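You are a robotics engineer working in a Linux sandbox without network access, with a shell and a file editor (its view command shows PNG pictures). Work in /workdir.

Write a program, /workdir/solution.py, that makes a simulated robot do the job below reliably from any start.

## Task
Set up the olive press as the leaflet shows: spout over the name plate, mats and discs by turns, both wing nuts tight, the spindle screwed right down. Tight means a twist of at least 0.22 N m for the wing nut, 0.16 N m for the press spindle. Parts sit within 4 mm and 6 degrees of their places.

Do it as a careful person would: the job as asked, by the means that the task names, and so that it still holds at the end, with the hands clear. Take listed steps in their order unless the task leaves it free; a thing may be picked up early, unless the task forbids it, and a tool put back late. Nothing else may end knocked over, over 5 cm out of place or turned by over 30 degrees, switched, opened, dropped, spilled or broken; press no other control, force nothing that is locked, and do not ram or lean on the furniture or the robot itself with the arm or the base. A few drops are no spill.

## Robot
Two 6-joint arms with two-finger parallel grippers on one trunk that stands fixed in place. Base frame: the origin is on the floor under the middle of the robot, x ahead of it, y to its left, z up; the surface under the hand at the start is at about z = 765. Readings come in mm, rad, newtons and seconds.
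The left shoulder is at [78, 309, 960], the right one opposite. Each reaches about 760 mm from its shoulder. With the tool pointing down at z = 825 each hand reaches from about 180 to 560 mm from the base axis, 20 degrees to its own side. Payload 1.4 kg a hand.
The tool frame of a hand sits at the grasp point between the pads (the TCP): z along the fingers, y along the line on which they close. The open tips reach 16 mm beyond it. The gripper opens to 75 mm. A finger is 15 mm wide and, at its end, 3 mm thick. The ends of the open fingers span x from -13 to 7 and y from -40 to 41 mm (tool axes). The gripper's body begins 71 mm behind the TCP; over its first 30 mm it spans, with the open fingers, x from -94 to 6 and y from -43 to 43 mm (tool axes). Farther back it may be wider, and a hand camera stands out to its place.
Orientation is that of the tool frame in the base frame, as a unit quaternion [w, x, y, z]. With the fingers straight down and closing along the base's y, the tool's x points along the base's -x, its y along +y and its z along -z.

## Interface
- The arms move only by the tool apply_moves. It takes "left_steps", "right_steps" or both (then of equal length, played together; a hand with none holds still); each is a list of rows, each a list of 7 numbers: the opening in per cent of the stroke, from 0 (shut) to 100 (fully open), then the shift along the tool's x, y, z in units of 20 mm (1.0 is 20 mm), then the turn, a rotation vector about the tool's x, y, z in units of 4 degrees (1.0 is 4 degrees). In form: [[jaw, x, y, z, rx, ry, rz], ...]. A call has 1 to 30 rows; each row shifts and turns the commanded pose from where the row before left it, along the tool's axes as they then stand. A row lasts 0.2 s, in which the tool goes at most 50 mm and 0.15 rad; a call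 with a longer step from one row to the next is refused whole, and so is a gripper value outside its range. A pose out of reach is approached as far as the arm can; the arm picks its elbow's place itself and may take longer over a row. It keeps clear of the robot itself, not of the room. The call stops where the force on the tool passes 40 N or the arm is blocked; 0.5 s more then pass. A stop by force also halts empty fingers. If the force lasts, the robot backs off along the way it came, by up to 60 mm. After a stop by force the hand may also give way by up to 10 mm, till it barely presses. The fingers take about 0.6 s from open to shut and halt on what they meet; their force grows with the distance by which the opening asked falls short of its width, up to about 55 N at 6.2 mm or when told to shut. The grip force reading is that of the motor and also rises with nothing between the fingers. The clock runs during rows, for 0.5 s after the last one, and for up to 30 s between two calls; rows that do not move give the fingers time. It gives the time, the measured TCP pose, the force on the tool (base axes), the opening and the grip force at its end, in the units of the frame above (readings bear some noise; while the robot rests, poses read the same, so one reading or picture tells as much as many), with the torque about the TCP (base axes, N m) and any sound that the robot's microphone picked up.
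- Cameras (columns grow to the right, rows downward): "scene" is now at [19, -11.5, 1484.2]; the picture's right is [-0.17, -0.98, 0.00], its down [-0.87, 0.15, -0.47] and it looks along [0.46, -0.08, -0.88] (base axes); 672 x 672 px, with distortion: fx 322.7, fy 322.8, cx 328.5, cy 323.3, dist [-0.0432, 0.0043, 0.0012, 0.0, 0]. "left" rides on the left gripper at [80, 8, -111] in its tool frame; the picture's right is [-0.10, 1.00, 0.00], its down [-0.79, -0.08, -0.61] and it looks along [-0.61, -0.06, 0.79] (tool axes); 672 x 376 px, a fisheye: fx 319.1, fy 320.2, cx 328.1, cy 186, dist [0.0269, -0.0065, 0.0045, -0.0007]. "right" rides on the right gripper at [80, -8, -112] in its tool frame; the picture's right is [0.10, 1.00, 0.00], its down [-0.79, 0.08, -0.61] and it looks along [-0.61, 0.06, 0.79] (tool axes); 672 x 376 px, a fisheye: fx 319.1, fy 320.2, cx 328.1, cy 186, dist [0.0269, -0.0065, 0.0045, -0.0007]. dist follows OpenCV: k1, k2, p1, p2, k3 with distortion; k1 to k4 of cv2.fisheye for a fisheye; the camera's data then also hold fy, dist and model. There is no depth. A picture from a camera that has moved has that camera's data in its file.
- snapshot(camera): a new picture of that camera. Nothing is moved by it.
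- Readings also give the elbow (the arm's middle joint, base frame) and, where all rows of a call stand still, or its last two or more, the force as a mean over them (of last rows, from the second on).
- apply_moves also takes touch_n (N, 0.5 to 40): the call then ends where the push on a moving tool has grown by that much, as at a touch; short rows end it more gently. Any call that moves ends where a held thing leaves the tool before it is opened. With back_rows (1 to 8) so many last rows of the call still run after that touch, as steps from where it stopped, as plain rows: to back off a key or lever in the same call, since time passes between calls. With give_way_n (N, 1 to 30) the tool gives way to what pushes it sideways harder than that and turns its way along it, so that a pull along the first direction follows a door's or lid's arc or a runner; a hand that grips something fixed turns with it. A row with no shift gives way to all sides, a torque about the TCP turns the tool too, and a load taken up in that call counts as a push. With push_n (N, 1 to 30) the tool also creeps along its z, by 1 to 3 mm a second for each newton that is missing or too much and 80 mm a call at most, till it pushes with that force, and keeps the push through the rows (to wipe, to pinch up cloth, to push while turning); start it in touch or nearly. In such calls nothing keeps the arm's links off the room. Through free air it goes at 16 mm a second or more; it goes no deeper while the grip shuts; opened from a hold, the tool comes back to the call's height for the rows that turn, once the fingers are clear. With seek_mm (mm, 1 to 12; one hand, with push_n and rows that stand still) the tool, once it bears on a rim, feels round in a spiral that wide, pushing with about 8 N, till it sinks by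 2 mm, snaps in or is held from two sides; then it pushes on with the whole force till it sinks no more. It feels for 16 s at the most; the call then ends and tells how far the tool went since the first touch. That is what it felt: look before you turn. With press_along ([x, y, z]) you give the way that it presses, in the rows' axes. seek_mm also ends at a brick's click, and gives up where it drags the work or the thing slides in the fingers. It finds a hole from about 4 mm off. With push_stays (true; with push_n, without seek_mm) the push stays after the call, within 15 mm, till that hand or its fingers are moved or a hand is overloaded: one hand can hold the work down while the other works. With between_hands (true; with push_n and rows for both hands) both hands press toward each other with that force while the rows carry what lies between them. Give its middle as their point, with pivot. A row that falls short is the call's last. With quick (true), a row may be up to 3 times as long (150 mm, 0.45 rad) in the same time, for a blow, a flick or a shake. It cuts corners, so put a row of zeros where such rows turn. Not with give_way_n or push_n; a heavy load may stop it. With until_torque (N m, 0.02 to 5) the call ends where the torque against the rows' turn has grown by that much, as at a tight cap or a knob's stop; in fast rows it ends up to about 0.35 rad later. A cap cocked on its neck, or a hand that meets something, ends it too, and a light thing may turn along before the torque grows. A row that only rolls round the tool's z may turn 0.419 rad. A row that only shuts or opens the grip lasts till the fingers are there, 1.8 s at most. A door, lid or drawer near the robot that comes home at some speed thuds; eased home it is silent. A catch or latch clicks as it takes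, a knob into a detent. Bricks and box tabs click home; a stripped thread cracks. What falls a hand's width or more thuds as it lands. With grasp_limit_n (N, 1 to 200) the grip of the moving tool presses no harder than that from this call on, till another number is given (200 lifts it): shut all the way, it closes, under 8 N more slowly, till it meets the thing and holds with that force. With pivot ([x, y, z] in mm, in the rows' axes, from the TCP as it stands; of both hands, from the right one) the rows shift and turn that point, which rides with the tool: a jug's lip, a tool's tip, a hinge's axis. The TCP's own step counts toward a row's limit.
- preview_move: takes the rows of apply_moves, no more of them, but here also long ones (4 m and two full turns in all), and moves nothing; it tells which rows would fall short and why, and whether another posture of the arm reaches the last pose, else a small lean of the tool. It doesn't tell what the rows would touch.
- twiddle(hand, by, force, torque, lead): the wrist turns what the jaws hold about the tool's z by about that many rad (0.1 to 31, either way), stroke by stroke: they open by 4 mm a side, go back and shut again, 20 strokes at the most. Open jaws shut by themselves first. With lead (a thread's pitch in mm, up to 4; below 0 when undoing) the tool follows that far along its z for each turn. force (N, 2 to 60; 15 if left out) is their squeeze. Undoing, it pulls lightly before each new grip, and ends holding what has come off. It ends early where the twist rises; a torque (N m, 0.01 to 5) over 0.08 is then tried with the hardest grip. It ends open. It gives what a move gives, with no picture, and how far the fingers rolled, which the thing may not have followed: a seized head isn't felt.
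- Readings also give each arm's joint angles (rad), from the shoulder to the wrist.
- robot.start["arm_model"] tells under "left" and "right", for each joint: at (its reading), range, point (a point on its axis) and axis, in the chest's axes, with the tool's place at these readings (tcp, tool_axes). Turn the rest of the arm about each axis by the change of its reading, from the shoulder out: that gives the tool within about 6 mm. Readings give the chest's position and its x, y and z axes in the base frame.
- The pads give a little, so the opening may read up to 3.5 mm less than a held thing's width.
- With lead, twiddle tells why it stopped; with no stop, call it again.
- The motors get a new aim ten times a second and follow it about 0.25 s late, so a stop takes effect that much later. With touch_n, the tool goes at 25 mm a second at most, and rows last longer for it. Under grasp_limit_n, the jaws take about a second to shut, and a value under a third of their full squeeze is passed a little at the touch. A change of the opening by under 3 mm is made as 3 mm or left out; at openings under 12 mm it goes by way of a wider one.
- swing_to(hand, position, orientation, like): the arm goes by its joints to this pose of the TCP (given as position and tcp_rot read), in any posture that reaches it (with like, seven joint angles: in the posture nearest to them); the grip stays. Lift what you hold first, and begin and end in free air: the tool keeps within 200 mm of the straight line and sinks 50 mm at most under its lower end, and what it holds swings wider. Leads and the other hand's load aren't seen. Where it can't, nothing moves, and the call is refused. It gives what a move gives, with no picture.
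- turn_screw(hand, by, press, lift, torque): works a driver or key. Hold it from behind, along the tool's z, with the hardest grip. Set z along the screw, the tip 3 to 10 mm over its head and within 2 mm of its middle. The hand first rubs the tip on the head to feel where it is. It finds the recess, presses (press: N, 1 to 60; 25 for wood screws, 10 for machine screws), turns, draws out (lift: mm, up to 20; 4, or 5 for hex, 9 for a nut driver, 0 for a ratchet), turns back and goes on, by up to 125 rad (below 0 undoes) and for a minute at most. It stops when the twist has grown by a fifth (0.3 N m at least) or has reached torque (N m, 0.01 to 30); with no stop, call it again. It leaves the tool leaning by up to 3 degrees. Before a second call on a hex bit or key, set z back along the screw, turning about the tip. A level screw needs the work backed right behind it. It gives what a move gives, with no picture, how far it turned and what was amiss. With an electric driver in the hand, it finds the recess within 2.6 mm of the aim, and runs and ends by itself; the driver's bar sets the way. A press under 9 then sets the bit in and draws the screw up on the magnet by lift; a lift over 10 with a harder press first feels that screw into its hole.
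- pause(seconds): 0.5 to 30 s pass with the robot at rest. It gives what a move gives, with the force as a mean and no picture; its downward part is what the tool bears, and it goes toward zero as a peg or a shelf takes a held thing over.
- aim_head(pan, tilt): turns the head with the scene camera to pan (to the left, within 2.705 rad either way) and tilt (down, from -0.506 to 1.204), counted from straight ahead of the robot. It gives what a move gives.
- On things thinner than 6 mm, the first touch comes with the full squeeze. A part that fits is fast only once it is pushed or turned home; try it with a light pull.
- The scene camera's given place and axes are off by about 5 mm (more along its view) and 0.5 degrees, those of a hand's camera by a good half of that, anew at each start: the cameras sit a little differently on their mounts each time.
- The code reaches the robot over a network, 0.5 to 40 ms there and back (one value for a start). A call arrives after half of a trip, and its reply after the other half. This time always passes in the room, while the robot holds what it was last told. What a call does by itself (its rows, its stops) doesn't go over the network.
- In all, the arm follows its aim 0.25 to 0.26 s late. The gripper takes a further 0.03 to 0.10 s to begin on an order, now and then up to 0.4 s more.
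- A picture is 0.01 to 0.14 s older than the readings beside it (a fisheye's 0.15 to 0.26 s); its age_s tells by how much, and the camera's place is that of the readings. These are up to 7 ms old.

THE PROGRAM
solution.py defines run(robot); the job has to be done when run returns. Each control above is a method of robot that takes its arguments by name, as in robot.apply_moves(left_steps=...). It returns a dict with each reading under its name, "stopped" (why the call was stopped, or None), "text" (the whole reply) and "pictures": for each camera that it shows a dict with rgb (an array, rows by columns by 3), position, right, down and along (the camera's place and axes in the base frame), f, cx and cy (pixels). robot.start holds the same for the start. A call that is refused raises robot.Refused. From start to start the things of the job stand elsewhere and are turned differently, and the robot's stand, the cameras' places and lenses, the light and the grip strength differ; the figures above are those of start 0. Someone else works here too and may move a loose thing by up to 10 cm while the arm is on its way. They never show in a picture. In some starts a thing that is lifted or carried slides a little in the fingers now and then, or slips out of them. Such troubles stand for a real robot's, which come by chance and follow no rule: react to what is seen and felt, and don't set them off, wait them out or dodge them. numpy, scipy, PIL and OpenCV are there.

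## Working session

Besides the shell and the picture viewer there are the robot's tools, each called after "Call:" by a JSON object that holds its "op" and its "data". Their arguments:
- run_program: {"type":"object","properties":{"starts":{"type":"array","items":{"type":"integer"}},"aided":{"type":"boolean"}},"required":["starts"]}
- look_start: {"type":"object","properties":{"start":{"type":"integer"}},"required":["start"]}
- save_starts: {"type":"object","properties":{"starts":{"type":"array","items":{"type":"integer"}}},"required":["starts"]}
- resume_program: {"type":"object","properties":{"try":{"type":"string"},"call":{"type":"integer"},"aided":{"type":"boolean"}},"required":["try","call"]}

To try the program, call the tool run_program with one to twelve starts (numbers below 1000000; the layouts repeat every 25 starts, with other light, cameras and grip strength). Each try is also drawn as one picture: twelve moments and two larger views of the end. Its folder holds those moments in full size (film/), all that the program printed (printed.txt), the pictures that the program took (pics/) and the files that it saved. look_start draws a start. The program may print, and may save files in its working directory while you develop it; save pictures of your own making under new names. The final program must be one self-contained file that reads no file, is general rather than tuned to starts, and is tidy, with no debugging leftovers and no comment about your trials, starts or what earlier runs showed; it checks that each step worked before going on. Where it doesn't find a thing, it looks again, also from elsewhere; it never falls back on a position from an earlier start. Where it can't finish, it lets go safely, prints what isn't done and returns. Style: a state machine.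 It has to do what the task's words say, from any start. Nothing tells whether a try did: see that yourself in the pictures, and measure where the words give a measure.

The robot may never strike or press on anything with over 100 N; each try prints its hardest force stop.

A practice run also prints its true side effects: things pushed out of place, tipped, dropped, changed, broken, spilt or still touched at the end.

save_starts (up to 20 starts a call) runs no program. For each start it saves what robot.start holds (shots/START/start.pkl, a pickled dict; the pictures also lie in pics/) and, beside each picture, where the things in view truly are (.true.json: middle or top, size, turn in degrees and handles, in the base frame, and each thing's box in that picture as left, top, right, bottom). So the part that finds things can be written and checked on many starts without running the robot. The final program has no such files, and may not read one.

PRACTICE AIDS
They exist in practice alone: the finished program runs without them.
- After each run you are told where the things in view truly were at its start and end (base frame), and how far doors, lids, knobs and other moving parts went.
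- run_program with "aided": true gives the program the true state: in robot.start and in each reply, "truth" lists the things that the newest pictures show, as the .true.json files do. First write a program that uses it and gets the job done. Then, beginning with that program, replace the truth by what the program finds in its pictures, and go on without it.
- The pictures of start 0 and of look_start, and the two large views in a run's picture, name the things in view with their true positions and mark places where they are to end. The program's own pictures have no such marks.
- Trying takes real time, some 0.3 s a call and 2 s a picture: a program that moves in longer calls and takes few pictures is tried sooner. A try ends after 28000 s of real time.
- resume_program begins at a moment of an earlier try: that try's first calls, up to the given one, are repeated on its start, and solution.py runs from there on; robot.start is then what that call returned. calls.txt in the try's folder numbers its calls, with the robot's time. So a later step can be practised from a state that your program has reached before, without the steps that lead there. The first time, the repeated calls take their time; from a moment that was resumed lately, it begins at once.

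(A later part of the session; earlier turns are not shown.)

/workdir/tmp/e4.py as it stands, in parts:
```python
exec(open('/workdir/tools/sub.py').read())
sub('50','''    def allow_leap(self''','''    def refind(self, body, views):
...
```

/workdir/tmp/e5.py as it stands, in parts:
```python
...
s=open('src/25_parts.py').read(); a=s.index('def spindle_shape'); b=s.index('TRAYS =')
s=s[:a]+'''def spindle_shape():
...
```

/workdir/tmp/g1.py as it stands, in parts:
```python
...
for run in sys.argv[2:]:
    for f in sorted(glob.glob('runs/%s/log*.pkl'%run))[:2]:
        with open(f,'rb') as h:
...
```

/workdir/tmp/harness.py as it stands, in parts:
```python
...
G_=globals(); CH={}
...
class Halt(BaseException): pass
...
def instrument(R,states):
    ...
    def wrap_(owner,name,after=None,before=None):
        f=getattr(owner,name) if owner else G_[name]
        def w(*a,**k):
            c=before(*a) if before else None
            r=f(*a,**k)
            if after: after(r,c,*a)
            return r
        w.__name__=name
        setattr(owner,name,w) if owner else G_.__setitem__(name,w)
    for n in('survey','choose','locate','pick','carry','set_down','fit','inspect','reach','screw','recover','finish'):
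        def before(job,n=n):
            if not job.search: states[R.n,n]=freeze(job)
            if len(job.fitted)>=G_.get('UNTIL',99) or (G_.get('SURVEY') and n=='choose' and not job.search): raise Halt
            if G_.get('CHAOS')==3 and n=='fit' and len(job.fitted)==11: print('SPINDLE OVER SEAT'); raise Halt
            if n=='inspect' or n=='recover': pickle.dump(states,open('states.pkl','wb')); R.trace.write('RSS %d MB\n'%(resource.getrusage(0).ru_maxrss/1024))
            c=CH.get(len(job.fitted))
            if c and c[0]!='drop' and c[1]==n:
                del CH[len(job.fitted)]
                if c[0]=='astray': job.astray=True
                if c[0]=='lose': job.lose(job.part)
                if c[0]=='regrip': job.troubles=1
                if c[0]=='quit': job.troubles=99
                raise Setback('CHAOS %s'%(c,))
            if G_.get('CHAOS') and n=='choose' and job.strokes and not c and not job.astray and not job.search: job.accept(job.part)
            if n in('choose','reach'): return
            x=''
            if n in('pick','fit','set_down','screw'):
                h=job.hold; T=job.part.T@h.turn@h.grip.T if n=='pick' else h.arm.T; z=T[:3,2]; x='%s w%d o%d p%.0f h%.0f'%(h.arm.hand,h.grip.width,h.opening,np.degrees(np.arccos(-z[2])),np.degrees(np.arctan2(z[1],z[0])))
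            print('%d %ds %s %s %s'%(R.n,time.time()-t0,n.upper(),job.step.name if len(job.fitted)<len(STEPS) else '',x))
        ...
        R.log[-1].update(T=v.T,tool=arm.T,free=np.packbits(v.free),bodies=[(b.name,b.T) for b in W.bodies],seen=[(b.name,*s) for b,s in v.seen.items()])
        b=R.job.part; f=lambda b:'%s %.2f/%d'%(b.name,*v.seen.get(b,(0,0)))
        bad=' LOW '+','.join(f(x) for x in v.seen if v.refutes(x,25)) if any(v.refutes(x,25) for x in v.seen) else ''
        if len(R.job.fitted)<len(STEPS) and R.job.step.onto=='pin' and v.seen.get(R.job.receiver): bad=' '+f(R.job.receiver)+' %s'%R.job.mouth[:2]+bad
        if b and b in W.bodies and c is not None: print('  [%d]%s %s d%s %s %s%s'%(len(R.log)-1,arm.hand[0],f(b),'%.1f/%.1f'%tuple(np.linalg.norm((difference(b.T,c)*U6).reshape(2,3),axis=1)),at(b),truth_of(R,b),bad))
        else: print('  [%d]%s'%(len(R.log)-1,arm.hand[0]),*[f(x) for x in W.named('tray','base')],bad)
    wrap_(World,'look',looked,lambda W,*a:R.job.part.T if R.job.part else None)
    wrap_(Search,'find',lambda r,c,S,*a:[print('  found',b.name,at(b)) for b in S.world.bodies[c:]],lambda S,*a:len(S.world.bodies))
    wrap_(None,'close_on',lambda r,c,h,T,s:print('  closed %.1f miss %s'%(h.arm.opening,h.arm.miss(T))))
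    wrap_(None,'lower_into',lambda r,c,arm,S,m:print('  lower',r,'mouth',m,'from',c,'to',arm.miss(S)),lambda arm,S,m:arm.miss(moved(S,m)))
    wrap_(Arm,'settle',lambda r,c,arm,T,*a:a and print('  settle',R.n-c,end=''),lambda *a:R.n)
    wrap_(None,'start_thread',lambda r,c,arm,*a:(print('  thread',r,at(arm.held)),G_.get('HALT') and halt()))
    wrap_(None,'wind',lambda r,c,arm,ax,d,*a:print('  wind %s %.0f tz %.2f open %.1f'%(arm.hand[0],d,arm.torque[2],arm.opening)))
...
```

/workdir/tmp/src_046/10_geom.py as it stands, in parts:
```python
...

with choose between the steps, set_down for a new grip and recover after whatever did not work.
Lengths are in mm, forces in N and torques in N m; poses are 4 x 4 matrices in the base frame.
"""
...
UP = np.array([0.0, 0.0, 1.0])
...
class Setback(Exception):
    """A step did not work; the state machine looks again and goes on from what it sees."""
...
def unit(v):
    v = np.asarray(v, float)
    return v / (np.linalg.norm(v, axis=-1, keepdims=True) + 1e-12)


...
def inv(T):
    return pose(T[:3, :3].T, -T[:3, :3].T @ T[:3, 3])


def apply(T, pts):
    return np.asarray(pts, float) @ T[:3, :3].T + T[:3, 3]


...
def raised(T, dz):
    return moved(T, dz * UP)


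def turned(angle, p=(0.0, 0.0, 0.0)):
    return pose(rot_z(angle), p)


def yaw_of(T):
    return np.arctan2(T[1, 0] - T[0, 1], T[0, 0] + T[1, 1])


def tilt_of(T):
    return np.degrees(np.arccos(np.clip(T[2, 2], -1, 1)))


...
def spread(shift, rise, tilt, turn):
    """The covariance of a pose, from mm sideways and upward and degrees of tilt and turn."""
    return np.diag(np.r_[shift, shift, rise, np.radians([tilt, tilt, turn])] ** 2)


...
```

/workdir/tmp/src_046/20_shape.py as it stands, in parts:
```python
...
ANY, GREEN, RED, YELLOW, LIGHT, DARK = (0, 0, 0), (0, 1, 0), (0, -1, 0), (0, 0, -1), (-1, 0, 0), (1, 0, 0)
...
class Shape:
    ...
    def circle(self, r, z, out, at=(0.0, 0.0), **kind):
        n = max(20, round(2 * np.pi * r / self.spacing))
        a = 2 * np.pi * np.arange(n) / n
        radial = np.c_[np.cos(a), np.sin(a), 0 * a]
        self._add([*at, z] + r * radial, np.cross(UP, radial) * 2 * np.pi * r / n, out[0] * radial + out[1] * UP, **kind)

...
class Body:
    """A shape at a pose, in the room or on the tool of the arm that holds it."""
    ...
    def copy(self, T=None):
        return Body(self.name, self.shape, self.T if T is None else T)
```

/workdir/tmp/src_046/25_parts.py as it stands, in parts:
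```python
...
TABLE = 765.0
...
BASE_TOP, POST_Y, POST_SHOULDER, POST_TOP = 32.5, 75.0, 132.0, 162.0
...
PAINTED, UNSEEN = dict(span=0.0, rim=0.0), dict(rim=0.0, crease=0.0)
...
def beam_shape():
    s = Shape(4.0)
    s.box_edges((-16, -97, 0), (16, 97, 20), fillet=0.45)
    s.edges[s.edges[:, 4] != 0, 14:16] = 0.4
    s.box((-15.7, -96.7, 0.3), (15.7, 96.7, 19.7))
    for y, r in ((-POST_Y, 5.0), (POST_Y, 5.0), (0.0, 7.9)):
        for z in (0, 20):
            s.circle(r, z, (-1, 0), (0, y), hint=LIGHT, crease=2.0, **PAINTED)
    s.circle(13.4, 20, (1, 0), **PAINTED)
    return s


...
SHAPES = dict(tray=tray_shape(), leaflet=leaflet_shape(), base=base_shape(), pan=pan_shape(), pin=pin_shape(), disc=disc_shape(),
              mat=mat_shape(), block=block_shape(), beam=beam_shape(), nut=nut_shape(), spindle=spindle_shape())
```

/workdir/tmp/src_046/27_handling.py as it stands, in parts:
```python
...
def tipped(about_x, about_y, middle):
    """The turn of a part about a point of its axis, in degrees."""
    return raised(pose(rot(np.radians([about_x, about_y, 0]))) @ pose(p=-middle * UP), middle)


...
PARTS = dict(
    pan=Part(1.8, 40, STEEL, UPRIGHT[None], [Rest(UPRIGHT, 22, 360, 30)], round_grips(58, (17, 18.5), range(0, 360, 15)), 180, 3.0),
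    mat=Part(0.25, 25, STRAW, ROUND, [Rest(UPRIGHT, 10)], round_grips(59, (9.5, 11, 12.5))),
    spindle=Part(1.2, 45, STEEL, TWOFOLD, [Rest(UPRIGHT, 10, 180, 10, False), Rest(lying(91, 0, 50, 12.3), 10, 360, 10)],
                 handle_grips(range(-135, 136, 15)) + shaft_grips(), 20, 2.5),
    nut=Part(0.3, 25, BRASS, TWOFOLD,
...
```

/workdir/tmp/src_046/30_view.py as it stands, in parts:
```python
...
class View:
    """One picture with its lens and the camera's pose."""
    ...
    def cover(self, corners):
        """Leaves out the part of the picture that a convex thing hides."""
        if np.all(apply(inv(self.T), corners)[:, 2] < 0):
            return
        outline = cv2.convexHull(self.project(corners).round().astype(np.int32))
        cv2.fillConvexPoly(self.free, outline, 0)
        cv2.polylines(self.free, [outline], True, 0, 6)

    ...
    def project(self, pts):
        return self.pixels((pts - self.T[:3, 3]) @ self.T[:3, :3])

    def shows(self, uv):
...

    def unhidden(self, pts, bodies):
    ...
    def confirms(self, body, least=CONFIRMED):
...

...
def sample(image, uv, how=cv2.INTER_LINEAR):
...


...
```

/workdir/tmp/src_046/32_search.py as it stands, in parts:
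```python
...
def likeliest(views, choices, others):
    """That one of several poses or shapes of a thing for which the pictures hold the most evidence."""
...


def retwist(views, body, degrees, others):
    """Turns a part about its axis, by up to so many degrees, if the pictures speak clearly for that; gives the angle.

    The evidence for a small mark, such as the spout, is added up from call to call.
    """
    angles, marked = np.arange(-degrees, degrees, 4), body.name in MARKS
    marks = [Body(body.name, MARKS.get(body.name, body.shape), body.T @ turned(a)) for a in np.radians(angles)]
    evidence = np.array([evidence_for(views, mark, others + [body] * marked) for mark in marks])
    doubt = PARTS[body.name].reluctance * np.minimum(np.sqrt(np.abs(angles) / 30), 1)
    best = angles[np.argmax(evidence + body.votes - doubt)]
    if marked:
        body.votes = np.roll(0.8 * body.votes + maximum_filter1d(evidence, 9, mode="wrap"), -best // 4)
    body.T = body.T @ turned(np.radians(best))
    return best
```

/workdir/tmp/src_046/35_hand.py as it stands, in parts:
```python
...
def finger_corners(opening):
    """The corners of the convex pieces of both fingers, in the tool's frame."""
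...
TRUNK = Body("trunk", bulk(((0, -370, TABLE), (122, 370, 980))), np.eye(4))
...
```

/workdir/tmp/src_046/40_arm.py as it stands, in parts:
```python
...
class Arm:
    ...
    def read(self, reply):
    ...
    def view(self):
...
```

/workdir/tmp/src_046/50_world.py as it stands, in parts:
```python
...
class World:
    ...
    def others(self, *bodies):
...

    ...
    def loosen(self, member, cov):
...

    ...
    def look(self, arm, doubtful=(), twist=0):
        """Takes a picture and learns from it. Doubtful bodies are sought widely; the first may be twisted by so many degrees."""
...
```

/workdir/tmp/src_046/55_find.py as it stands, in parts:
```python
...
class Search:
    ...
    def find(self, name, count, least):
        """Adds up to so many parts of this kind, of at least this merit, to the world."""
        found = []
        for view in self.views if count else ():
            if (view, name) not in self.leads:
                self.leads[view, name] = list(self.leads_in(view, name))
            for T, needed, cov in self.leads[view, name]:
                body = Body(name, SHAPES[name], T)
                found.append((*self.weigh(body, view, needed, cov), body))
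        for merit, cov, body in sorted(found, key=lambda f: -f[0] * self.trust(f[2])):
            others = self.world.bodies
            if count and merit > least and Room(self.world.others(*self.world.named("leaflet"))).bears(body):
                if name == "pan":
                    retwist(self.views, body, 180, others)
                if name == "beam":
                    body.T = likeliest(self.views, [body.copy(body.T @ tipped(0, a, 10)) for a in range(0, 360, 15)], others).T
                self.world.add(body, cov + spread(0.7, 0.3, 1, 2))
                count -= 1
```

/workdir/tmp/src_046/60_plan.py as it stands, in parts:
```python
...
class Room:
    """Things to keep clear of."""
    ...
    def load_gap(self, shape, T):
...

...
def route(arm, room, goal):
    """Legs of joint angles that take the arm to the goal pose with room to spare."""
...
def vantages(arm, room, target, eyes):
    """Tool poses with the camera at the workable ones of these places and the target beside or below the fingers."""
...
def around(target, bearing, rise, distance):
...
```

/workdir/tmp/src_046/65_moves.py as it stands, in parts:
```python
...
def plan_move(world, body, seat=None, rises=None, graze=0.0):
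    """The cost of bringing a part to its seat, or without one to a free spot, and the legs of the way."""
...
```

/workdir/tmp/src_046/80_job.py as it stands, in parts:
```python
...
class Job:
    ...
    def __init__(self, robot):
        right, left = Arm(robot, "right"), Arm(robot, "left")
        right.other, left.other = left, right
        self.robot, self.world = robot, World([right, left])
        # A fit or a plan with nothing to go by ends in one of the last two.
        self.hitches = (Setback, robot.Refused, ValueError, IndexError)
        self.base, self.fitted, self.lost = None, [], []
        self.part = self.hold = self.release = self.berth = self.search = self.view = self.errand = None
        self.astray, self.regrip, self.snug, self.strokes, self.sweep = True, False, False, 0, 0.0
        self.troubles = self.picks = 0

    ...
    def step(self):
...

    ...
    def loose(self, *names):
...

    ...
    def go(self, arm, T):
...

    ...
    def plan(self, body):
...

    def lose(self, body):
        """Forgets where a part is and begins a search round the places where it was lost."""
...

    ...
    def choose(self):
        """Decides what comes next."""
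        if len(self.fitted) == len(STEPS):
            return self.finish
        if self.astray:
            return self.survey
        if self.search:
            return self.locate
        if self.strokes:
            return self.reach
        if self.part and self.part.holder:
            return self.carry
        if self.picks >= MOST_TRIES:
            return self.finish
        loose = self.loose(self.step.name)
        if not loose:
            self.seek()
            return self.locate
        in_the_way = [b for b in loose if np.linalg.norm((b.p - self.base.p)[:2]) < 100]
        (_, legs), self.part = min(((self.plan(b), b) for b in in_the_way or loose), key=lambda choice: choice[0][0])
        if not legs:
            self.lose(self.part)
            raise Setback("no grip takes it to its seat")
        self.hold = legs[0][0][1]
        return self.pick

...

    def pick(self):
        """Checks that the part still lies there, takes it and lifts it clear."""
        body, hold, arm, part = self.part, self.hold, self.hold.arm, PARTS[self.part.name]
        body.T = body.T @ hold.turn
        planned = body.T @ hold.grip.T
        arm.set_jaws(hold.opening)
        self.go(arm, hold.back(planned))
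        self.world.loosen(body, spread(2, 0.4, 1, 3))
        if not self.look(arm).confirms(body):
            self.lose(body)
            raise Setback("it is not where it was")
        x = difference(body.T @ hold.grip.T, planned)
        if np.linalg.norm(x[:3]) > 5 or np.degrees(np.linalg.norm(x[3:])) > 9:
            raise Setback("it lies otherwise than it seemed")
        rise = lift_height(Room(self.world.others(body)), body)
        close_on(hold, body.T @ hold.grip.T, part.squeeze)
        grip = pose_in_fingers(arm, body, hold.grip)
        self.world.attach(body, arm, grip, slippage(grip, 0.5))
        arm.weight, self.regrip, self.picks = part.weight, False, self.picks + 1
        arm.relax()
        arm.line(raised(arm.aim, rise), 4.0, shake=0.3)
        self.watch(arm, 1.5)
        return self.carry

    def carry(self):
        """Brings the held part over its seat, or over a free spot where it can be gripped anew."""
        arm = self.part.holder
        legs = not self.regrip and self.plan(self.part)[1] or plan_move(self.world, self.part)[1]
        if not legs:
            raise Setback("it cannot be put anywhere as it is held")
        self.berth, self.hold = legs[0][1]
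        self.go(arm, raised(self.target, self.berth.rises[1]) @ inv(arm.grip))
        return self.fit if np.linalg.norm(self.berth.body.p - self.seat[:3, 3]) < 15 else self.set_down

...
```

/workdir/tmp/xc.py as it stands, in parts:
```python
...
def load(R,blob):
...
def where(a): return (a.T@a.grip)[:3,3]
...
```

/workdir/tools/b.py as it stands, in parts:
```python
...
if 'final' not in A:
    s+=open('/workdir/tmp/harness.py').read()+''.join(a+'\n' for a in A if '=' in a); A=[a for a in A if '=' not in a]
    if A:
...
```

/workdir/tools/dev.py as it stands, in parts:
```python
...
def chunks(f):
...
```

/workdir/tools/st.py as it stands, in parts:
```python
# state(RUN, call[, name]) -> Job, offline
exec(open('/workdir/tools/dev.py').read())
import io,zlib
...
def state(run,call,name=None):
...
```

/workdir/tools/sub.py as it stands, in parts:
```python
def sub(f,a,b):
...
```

View /workdir/tmp/m.png

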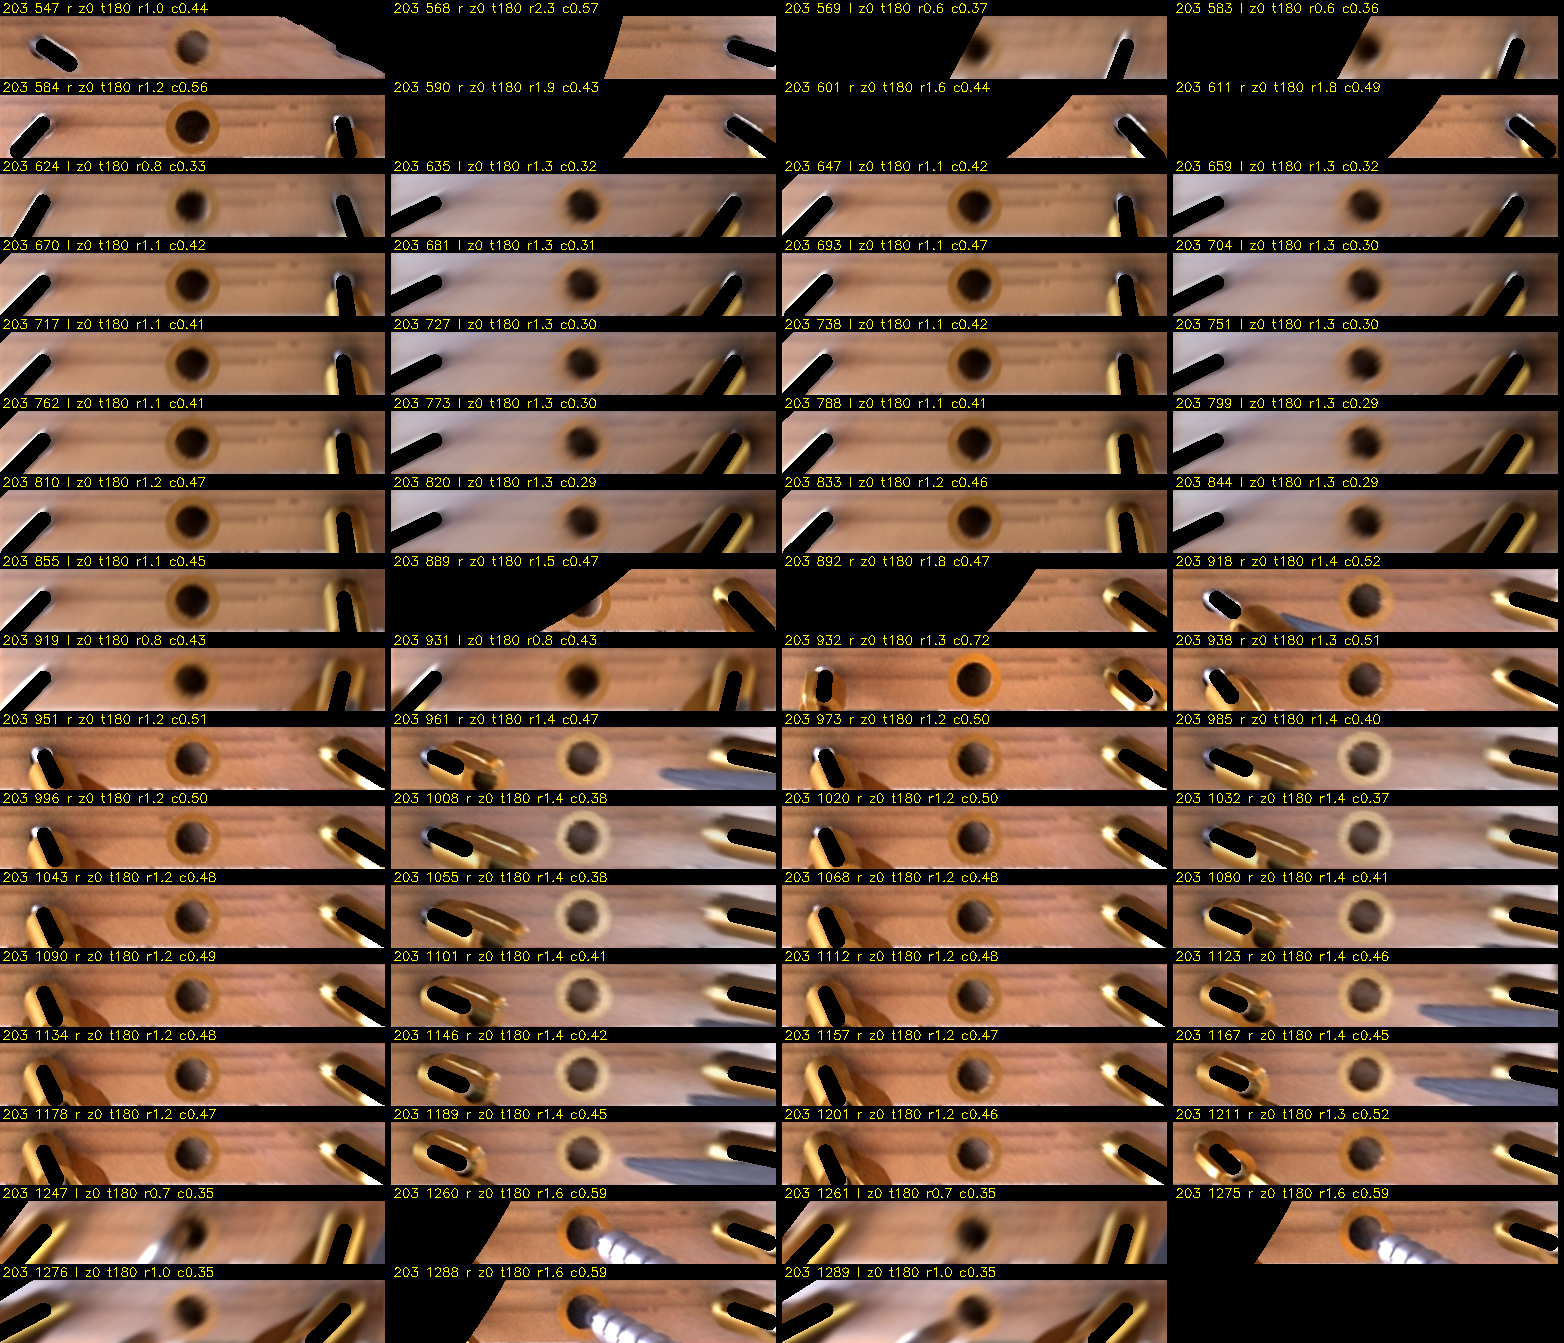

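```bash
cd /workdir && cat > tmp/g4.py <<'E'
import pickle,cv2,numpy as np,warnings
warnings.simplefilter('ignore')
np.set_printoptions(precision=2,suppress=True,linewidth=170)
O=sum((pickle.load(open('tmp/faces%s.pkl'%k,'rb')) for k in 'abc'),[])
xs=np.arange(-15.5,16,.5); ys=np.arange(-96,96.1,.5)
R=[];P={0:[],20:[]}
for o in O:
    im=o[5].astype(float); ok=im.sum(2)>0; L=np.where(ok,np.log(im.mean(2)+5),np.nan)
    seg=(abs(ys)>17)&(abs(ys)<62); full=ok[abs(xs)<=12].all(0)&seg&(im.max(2)<250)[abs(xs)<=12].all(0)
    if full.sum()<60: continue
    A=L[:,full]; A=cv2.GaussianBlur(np.nan_to_num(A,nan=np.nanmean(A)),(0,0),1.2)
    d=6; D=np.minimum(A[:-2*d],A[2*d:])-A[d:-d]; D2=(A[:-2*d]+A[2*d:])/2-A[d:-d]; x=xs[d:-d]
    p=np.median(D2,1)*100; q=np.median(D,1)*100
    prof=np.median(A-np.median(A[abs(xs)<12],0),1)*100
    if o[7]>.4 and o[6]>1.1: P[o[3]].append(prof)
    R.append((o[3],o[6],o[7],p[abs(x)<=7].std(),p[abs(x)<=7].max(),q[abs(x)<=7].max(),o))
for lo,hi in((0,.35),(.35,.5),(.5,1)):
  for z in(0,20):
    S=np.array([r[3:6] for r in R if r[0]==z and lo<r[2]<=hi and r[1]>1.0])
    if len(S): print(lo,hi,z,len(S),*[np.percentile(S[:,k],[0,5,50,95,100]) for k in range(3)])
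for r in sorted([r for r in R if r[0]==20],key=lambda r:-r[3])[:8]+[r for r in R if r[0]==0 and r[6][0]!='203']: print(r[6][:5],np.array(r[:6]))
W=np.full((600,700,3),255,np.uint8)
for z in P:
    for p in P[z][:80]: cv2.polylines(W,[np.int32(np.c_[350+xs*20,150+15*z-p*8])],False,(200,0,0) if z else (0,0,200))
cv2.imwrite('tmp/m.png',W)
E
python tmp/g4.py
```

```text
0 0.35 0 12 [1.7  1.72 1.9  3.93 3.96] [3.03 3.13 3.66 7.32 7.44] [1.83 1.93 2.33 6.39 6.58]
0 0.35 20 71 [0.12 0.24 0.46 2.6  5.33] [-1.01 -0.04  0.21  4.8   9.03] [-4.99 -2.4  -1.02  0.13  4.27]
0.35 0.5 0 37 [2.04 2.68 4.17 5.67 6.11] [ 4.12  5.24  8.09 12.58 12.73] [-0.62 -0.09  6.17  9.2   9.52]
0.35 0.5 20 158 [0.16 0.28 0.61 1.42 1.93] [-0.07  0.12  0.41  2.16  3.07] [-3.73 -2.1  -1.33 -0.19  0.08]
0.5 1 0 12 [4.54 4.57 5.1  5.66 5.67] [ 8.74  9.31 11.33 12.93 13.02] [ 3.69  5.16  7.83  9.92 10.11]
0.5 1 20 126 [0.16 0.21 0.52 1.06 2.51] [-0.19  0.03  0.35  1.06  8.53] [-2.7  -1.92 -0.85 -0.16  7.17]
('044_start193', 58, 'right', 20, np.float64(0.26065564128794033)) [20.    2.37  0.24  5.33  9.03  2.62]
('044_start184', 62, 'right', 20, np.float64(0.510220307754024)) [20.    2.22  0.24  4.1   5.43  0.4 ]
('041_start161', 63, 'right', 20, np.float64(0.2170738192814188)) [20.    2.05  0.29  3.15  5.52  4.27]
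('044_start190', 58, 'right', 20, np.float64(0.3107015456669537)) [20.    2.21  0.24  3.06  5.28 -4.99]
('041_start151', 83, 'right', 20, np.float64(0.28804384175740316)) [20.    2.2   0.55  2.51  8.53  7.17]
('041_start158', 56, 'right', 20, np.float64(0.4366162952225912)) [20.    2.6   0.25  2.15  3.21 -1.8 ]
('041_start157', 55, 'right', 20, np.float64(0.8242987883755407)) [20.    2.16  0.24  2.    4.33 -2.69]
('041_start161', 71, 'right', 20, np.float64(0.476290965578896)) [20.    2.16  0.48  1.93  3.07 -0.08]
('041_start153', 8, 'left', 0, np.float64(89.94928314371776)) [0.   0.76 0.41 2.45 3.86 0.62]
('041_start153', 18, 'right', 0, np.float64(90.93738067252575)) [0.   1.24 0.3  3.96 7.23 6.24]
('041_start153', 19, 'right', 0, np.float64(90.83406353611942)) [0.   1.31 0.31 3.9  7.44 6.58]
('045_start103', 23, 'right', 0, np.float64(92.11490521628332)) [0.   1.2  0.37 3.42 6.21 4.33]
('045_start103', 24, 'right', 0, np.float64(91.99596104778688)) [0.   1.28 0.39 3.22 5.27 4.12]
('042_start103', 20, 'right', 0, np.float64(91.7119190734536)) [ 0.    1.27  0.37  3.06  6.61 -0.06]
('042_start103', 21, 'right', 0, np.float64(91.73683199645673)) [0.   1.35 0.38 2.84 6.72 1.19]
('034_start128', 8, 'left', 0, np.float64(89.52607239952175)) [0.   0.75 0.4  2.15 3.43 0.42]
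```

View /workdir/tmp/m.png

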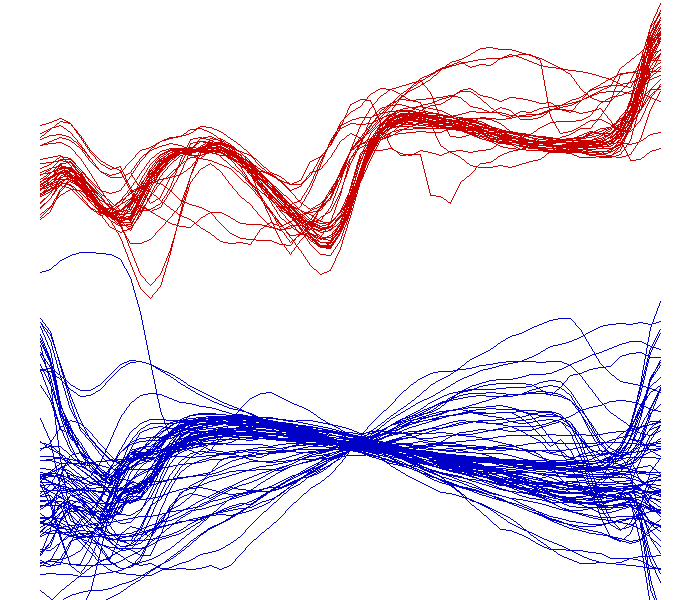

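```bash
cd /workdir && cat tools/st.py | head -20; python - <<'E'
exec(open('/workdir/tools/sub.py').read())
sub('25','''    for y, r in ((-POST_Y, 5.0), (POST_Y, 5.0), (0.0, 7.9)):
        for z in (0, 20):
            s.circle(r, z, (-1, 0), (0, y), hint=LIGHT, crease=2.0, **PAINTED)
    s.circle(13.4, 20, (1, 0), **PAINTED)
''','''    for z in (0, 20):
        for y, r in ((-POST_Y, 5.0), (POST_Y, 5.0), (0.0, 7.9)):
            s.circle(r, z, (-1, 0), (0, y), hint=LIGHT, crease=2.0, **PAINTED)
        s.circle(13.4, z, (1, 0), **PAINTED)
''')
sub('32','''    body.T = body.T @ turned(np.radians(best))
    return best
''','''    body.T = body.T @ turned(np.radians(best))
    return best


def read_grain(view, beam, others):
    """Tells the beam's faces apart by the dark streak along its underside; gives whether the view shows enough for that."""
    facing = unit(apply(inv(beam.T), view.T[:3, 3]) - 10 * UP)[2]
    across, along = np.arange(-7, 7.1, 0.5), np.r_[-61:-17, 18:62]
    grid = apply(beam.T, [(x, y, 20 * (facing > 0)) for y in along for x in across])
    uv = view.project(grid)
    rgb = sample(view.rgb, uv)
    clear = (view.shows(uv) & view.unhidden(grid, others) & (rgb[:, 1] < 245)).reshape(len(along), -1).all(1)
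    if clear.sum() < 45 or abs(facing) < 0.3:
        return False
    shade = cv2.GaussianBlur(np.log(rgb.mean(1) + 5).reshape(len(along), -1)[clear], (0, 0), 1.2)
    streak = np.median((shade[:, :-12] + shade[:, 12:]) / 2 - shade[:, 6:-6], 0).max()
    if (streak > 0.015 + 0.03 * abs(facing)) == (facing > 0):
        beam.T = beam.T @ tipped(0, 180, 10)
    return True
''')
sub('55','''                    body.T = likeliest(self.views, [body.copy(body.T @ tipped(0, a, 10)) for a in range(0, 360, 15)], others).T
''','''                    rolls = [body.T @ tipped(0, a, 10) for a in range(0, 360, 15)]
                    body.T = likeliest(self.views, [body.copy(T) for T in rolls if tilt_of(T) < 100], others).T
''')
sub('80','''self.search = self.view = self.errand = None''','''self.search = self.view = self.errand = self.examined = None''')
sub('80','''            return self.locate
        in_the_way =''','''            return self.locate
        if self.step.name == "beam" and self.examined not in loose and (self.lost or tilt_of(loose[0].T) > 45):
            return self.examine
        in_the_way =''')
sub('80','''    def pick(self):
''','''    def examine(self):
        """Finds the top of a beam that lies on its side or may have rolled over; the spindle screws in from there only."""
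        self.part = beam = self.loose("beam")[0]
        middle, room = apply(beam.T, 10 * UP), Room(self.world.bodies + [TRUNK])
        eyes = [around(middle, bearing, rise, distance)
                for distance in (190, 230, 270) for bearing in range(0, 360, 15) for rise in (35, 50, 65)]
        eyes.sort(key=lambda eye: -abs((eye - middle) @ beam.T[:3, 2]) / np.sum((eye - middle) ** 2))
        stands = ((arm, T) for eye in eyes for arm in self.world.arms for T in vantages(arm, room, middle, [eye]))
        for arm, T in itertools.islice(stands, self.troubles, self.troubles + 12, 3):
            self.go(arm, T)
            self.world.loosen(beam, spread(2, 0.4, 1, 3))
            if not self.look(arm).confirms(beam):
                self.lose(beam)
                raise Setback("it is not where it was")
            if read_grain(self.view, beam, self.world.others(beam)):
                break
        self.examined = beam
        return self.choose

    def pick(self):
''')
sub('80','''        legs = not self.regrip and self.plan(self.part)[1] or plan_move(self.world, self.part)[1]
''','''        aside = functools.partial(plan_move, self.world)
        legs = self.regrip and aside(self.part)[1] or self.plan(self.part)[1] or aside(self.part)[1]
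''')
sub('10','''with choose between the steps, set_down for a new grip and recover after whatever did not work.
''','''with choose between the steps, examine for a tumbled beam, set_down for a new grip and recover after a setback.
''')
E
cat > tmp/g5.py <<'E'
exec(open('/workdir/tools/dev.py').read())
import inspect
s=open('/workdir/src/32_search.py').read(); s=s[s.index('def read_grain'):].replace('    if (streak >','    globals()["LAST"]=(facing,streak,clear.sum())\n    if (streak >'); exec(s)
t0=time.time(); R=[]
for run in sys.argv[1:]:
    for f in sorted(glob.glob('runs/%s/log*.pkl'%run))[:2]:
        for i,d in enumerate(chunks(f),int(f[-7:-4])):
            if 'T' not in d or i>75: continue
            if not any(n=='beam' and s>.33 for n,s,a in d['seen']): continue
            B=[Body(n,SHAPES[n],T) for n,T in d['bodies']]; b=[b for b in B if b.name=='beam'][0]
            if np.linalg.norm(b.p-d['T'][:3,3])>320: continue
            v=View(dict(d['pic'],rgb=cv2.imdecode(d['pic']['rgb'],1))); v.T=d['T']; v.free=np.unpackbits(d['free']).reshape(v.free.shape); T=b.T
            if read_grain(v,b,[x for x in B if x is not b]):
                R.append(LAST)
                if b.T is not T or LAST[0]<0 or LAST[1]>.015: print(run,i,d['cam'],np.array(LAST)*[1,100,1],'FLIP'*(b.T is not T),flush=True)
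R=np.array(R); print(len(R),np.percentile(R[R[:,0]>0,1]*100,[50,95,99,100]),time.time()-t0)
E
(timeout 100 python tmp/g5.py 045_start103 042_start103 034_start128 $(ls runs | grep ^041) & timeout 100 python tmp/g5.py $(ls runs | grep ^044) ; wait); grep -n "PAINTED" src/*.py | head -3; grep -n "def circle" -A16 src/20_shape.py; grep -n "def seen_from" -A30 src/20_shape.py
```

```text
# state(RUN, call[, name]) -> Job, offline
exec(open('/workdir/tools/dev.py').read())
import io,zlib
class FakeRobot:
    class Refused(Exception): pass
Refused=FakeRobot.Refused
def state(run,call,name=None):
    d=sorted(glob.glob('/workdir/runs/*%s*/'%run))[-1]; S=pickle.load(open(d+'states.pkl','rb')); k=min((k for k in S if not name or k[1]==name),key=lambda k:abs(k[0]-call))
    class U(pickle.Unpickler):
        def persistent_load(s,i): return FakeRobot if i[0]=='r' else None if i[0]=='n' else {'g':globals(),'s':SHAPES,'t':TRAYS}[i[0]][i[1]]
    job=Job.__new__(Job); job.__dict__.update(U(io.BytesIO(zlib.decompress(S[k]))).load()); a,b=job.world.arms; a.other,b.other=b,a
    for x in(a,b): x.__dict__.setdefault('mishaps',[])
    job.__dict__.setdefault('regrip',False); job.__dict__.setdefault('lost',[])
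    if 'berth' not in job.__dict__ and job.__dict__.get('target') is not None and job.hold: job.berth=type('B',(),dict(body=Body('x',None,job.__dict__['target']@inv(job.hold.turn))))
    job.key=k; return job
def desc(b,h):
    if h is None: return 'held  '
    T=b.body.T@h.turn@h.grip.T; z=T[:3,2]; return '%s w%d p%d h%d'%(h.arm.hand[0],h.grip.width,np.degrees(np.arccos(-z[2])),np.degrees(np.arctan2(z[1],z[0])))
045_start103 23 right [-0.41  6.17 88.  ] 
045_start103 24 right [-0.43  5.25 88.  ] 
042_start103 20 right [-0.41  5.21 88.  ] 
042_start103 21 right [-0.42  5.92 88.  ] 
044_start190 58 right [ 0.31  4.34 88.  ] FLIP
041_start153 18 right [-0.37  7.16 65.  ] 
041_start153 19 right [-0.38  7.72 58.  ] 
044_start197 55 right [ 0.43  2.88 56.  ] FLIP
041_start157 55 right [ 0.31  2.36 88.  ] 
87 [0.31 0.76 3.08 4.34] 5.045557737350464
041_start161 63 right [ 0.36  5.57 78.  ] FLIP
67 [0.33 0.66 3.64 5.57] 6.528453350067139
src/25_parts.py:11:PAINTED, UNSEEN = dict(span=0.0, rim=0.0), dict(rim=0.0, crease=0.0)
src/25_parts.py:34:        s.circle(bore, top, (-1, 0), at, hint=LIGHT, **PAINTED)
src/25_parts.py:48:        s.line(a, b, out, hint=GREEN, **PAINTED)
42:    def circle(self, r, z, out, at=(0.0, 0.0), **kind):
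43-        n = max(20, round(2 * np.pi * r / self.spacing))
44-        a = 2 * np.pi * np.arange(n) / n
45-        radial = np.c_[np.cos(a), np.sin(a), 0 * a]
46-        self._add([*at, z] + r * radial, np.cross(UP, radial) * 2 * np.pi * r / n, out[0] * radial + out[1] * UP, **kind)
47-
48-    def box_edges(self, lo, hi, fillet=0.0, **kind):
49-        middle, half = np.add(lo, hi) / 2, np.subtract(hi, lo) / 2 - fillet
50-        for axis in range(3):
51-            for signs in ((1, 1), (1, -1), (-1, 1), (-1, -1)):
52-                out, run = np.insert(np.array(signs, float), axis, 0.0), np.eye(3)[axis]
53-                self.line(middle + (out - run) * half, middle + (out + run) * half, out, fillet=fillet, **kind)
54-
55-    def ball(self, centre, r, hint=ANY):
56-        self.balls.append((np.asarray(centre, float), r, hint))
57-
58-    def box(self, lo, hi):
114:    def seen_from(self, eye):
115-        """Rows of point, tangent, outward direction, colour hint, weight and curve number."""
116-        e = self.edges
117-        t = unit(e[:, 3:6])
118-        to_eye = eye - e[:, :3]
119-        to_eye -= np.sum(to_eye * t, 1)[:, None] * t
120-        lift = np.clip(e[:, 12] / (np.linalg.norm(to_eye, axis=1) + 1e-9), 0, 1)[:, None]
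121-        to_eye = unit(to_eye)
122-        found = []
123-
124-        def keep(chosen, normal, weight):
125-            rows = np.c_[e[:, :3] + e[:, 12:13] * normal, e[:, 3:6], normal, e[:, 9:12], weight, e[:, 16]]
126-            found.append(rows[chosen & (weight > 0)])
127-
128-        for sign in (1, -1):
129-            normal = sign * np.cross(t, to_eye) * np.sqrt(1 - lift ** 2) + to_eye * lift
130-            keep((np.sum(normal * e[:, 6:9], 1) > np.cos(e[:, 13])) & (lift[:, 0] < 0.9), normal, e[:, 14])
131-        keep((np.sum(to_eye * e[:, 6:9], 1) > np.sin(e[:, 13])) | (e[:, 13] == 0), e[:, 6:9], e[:, 15])
132-        for k, (centre, r, hint) in enumerate(self.balls):
133-            sight = unit(eye - centre)
134-            u = unit(np.cross(sight, [0.3, 0.5, 0.8]))
135-            a = np.linspace(0, 2 * np.pi, 20, endpoint=False)[:, None]
136-            normal = np.cos(a) * u + np.sin(a) * np.cross(sight, u)
137-            found.append(np.c_[centre + r * normal, np.cross(sight, normal) * r * 0.31, normal,
138-                               np.tile([*hint, 1.5, e[-1, 16] + 1 + k], (20, 1))])
139-        return np.vstack(found)
140-
141-
142-class Body:
143-    """A shape at a pose, in the room or on the tool of the arm that holds it."""
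144-
```

```bash
cd /workdir && cat > tmp/g6.py <<'E'
exec(open('/workdir/tools/st.py').read())
g=np.random.default_rng(int(sys.argv[1]))
for k in range(8):
    job=state('045_start103',310,'pick'); job.examined=None; b=job.part; W=job.world
    if k or sys.argv[1]!='0':
        room=Room(W.others(b))
        while 1:
            T=turned(g.uniform(0,6.3),(g.uniform(280,620),g.uniform(-480,350),TABLE))@PARTS['beam'].rests[1+k%2].T
            if room.load_gap(b.shape,raised(T,6))>4: break
        b.T=T
    class Stop(Exception): pass
    def go(arm,T):
        eye=(T@arm.mount)[:3,3]; e=apply(inv(b.T),eye)-10*UP
        v=View(dict(rgb=np.full((376,672,3),100.),f=319,cx=328,cy=186,model='fisheye',dist=[.027,0,0,0],right=[1,0,0],down=[0,1,0],along=[0,0,1],position=[0,0,0])); v.T=T@arm.mount
        for c in finger_corners(arm.opening): v.cover(apply(T,c))
        route(arm,Room(W.bodies+[TRUNK]),T)
        print(b.p.round(),round(np.degrees(yaw_of(b.T))),round(tilt_of(b.T)),arm.hand,'d%.0f facing %.2f'%(np.linalg.norm(e),unit(e)[2]),read_grain(v,b.copy(),W.others(b)),'%.1fs'%(time.time()-t0),end=' '); raise Stop
    job.go=go; t0=time.time()
    try: job.examine(); print('NONE',b.p)
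    except Stop: pass
    except Setback as e: print(e)
    if k<4:
        t0=time.time(); c,legs=job.plan(b); print('plan %.0f'%c,len(legs),'%.1fs'%(time.time()-t0),end='')
    print(flush=True)
E
(timeout 60 python tmp/g6.py 0 > tmp/o0 2>&1 & timeout 60 python tmp/g6.py 1 > tmp/o1 2>&1; wait); cat tmp/o0 tmp/o1
python - <<'E'
s=open('/workdir/tmp/harness.py').read()
s=s.replace("""            c=CH.get(len(job.fitted))
            if c and c[0]!='drop'""","""            if G_.get('FLIP')==1 and n=='choose' and not job.search and job.loose('beam'):
                b=job.loose('beam')[0]; G_['FLIP']=0
                if tilt_of(b.T)<45: b.T=b.T@tipped(0,180,10); job.examined=b; G_['FLIP']=2
            if G_.get('FLIP')==2 and n=='inspect': G_['FLIP']=0; job.lose(job.part); raise Setback('FLIP')
            c=CH.get(len(job.fitted))
            if c and c[0]!='drop'""").replace("'locate','pick'","'locate','examine','pick'").replace("""    wrap_(None,'close_on'""","""    wrap_(None,'read_grain',lambda r,c,v,b,o:print('  grain',r,'facing %.2f'%unit(apply(inv(b.T),v.T[:3,3])-10*UP)[2],'FLIPPED'*(b.T is not c)),lambda v,b,o:b.T)
    wrap_(None,'close_on'""")
open('/workdir/tmp/harness.py','w').write(s)
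E
python tools/b.py 'ONLY=[8]' FLIP=1
```

```text
[ 263. -342.  781.] 178 92 right d190 facing -0.62 True 1.7s plan 29 1 0.2s
[ 331. -106.  785.] 0 180 right d190 facing -0.91 True 1.1s plan 62 2 4.4s
[ 600. -464.  781.] -25 90 right d190 facing -0.82 True 0.9s plan inf 0 5.5s
[346. -43. 785.] 0 180 left d190 facing -0.91 True 0.2s plan 62 2 5.0s
[ 311. -142.  781.] -98 90 left d190 facing -0.81 True 1.3s 
[348. -55. 785.] 0 180 left d190 facing -0.91 True 1.1s 
[ 305. -475.  781.] 92 90 right d190 facing 0.82 True 2.1s 
[ 309. -127.  785.] 0 180 right d190 facing -0.91 True 1.1s 
[321. -78. 781.] -12 90 right d190 facing -0.69 True 0.7s plan 28 1 0.2s
[ 610. -243.  785.] 0 180 right d190 facing -0.77 True 1.6s plan inf 0 5.3s
[416. -87. 781.] 161 90 right d190 facing 0.82 True 0.8s plan 32 1 0.9s
[356. -13. 785.] 0 180 right d190 facing -0.91 True 0.8s plan 62 2 5.7s
[ 593. -453.  781.] -55 90 right d190 facing -0.82 True 0.1s 
[324. -44. 785.] 0 180 left d190 facing -0.91 True 1.0s 
[327. -52. 781.] 134 90 right d190 facing -0.79 True 2.0s 
[ 605. -410.  785.] 0 180 right d190 facing -0.91 True 1.8s 
```

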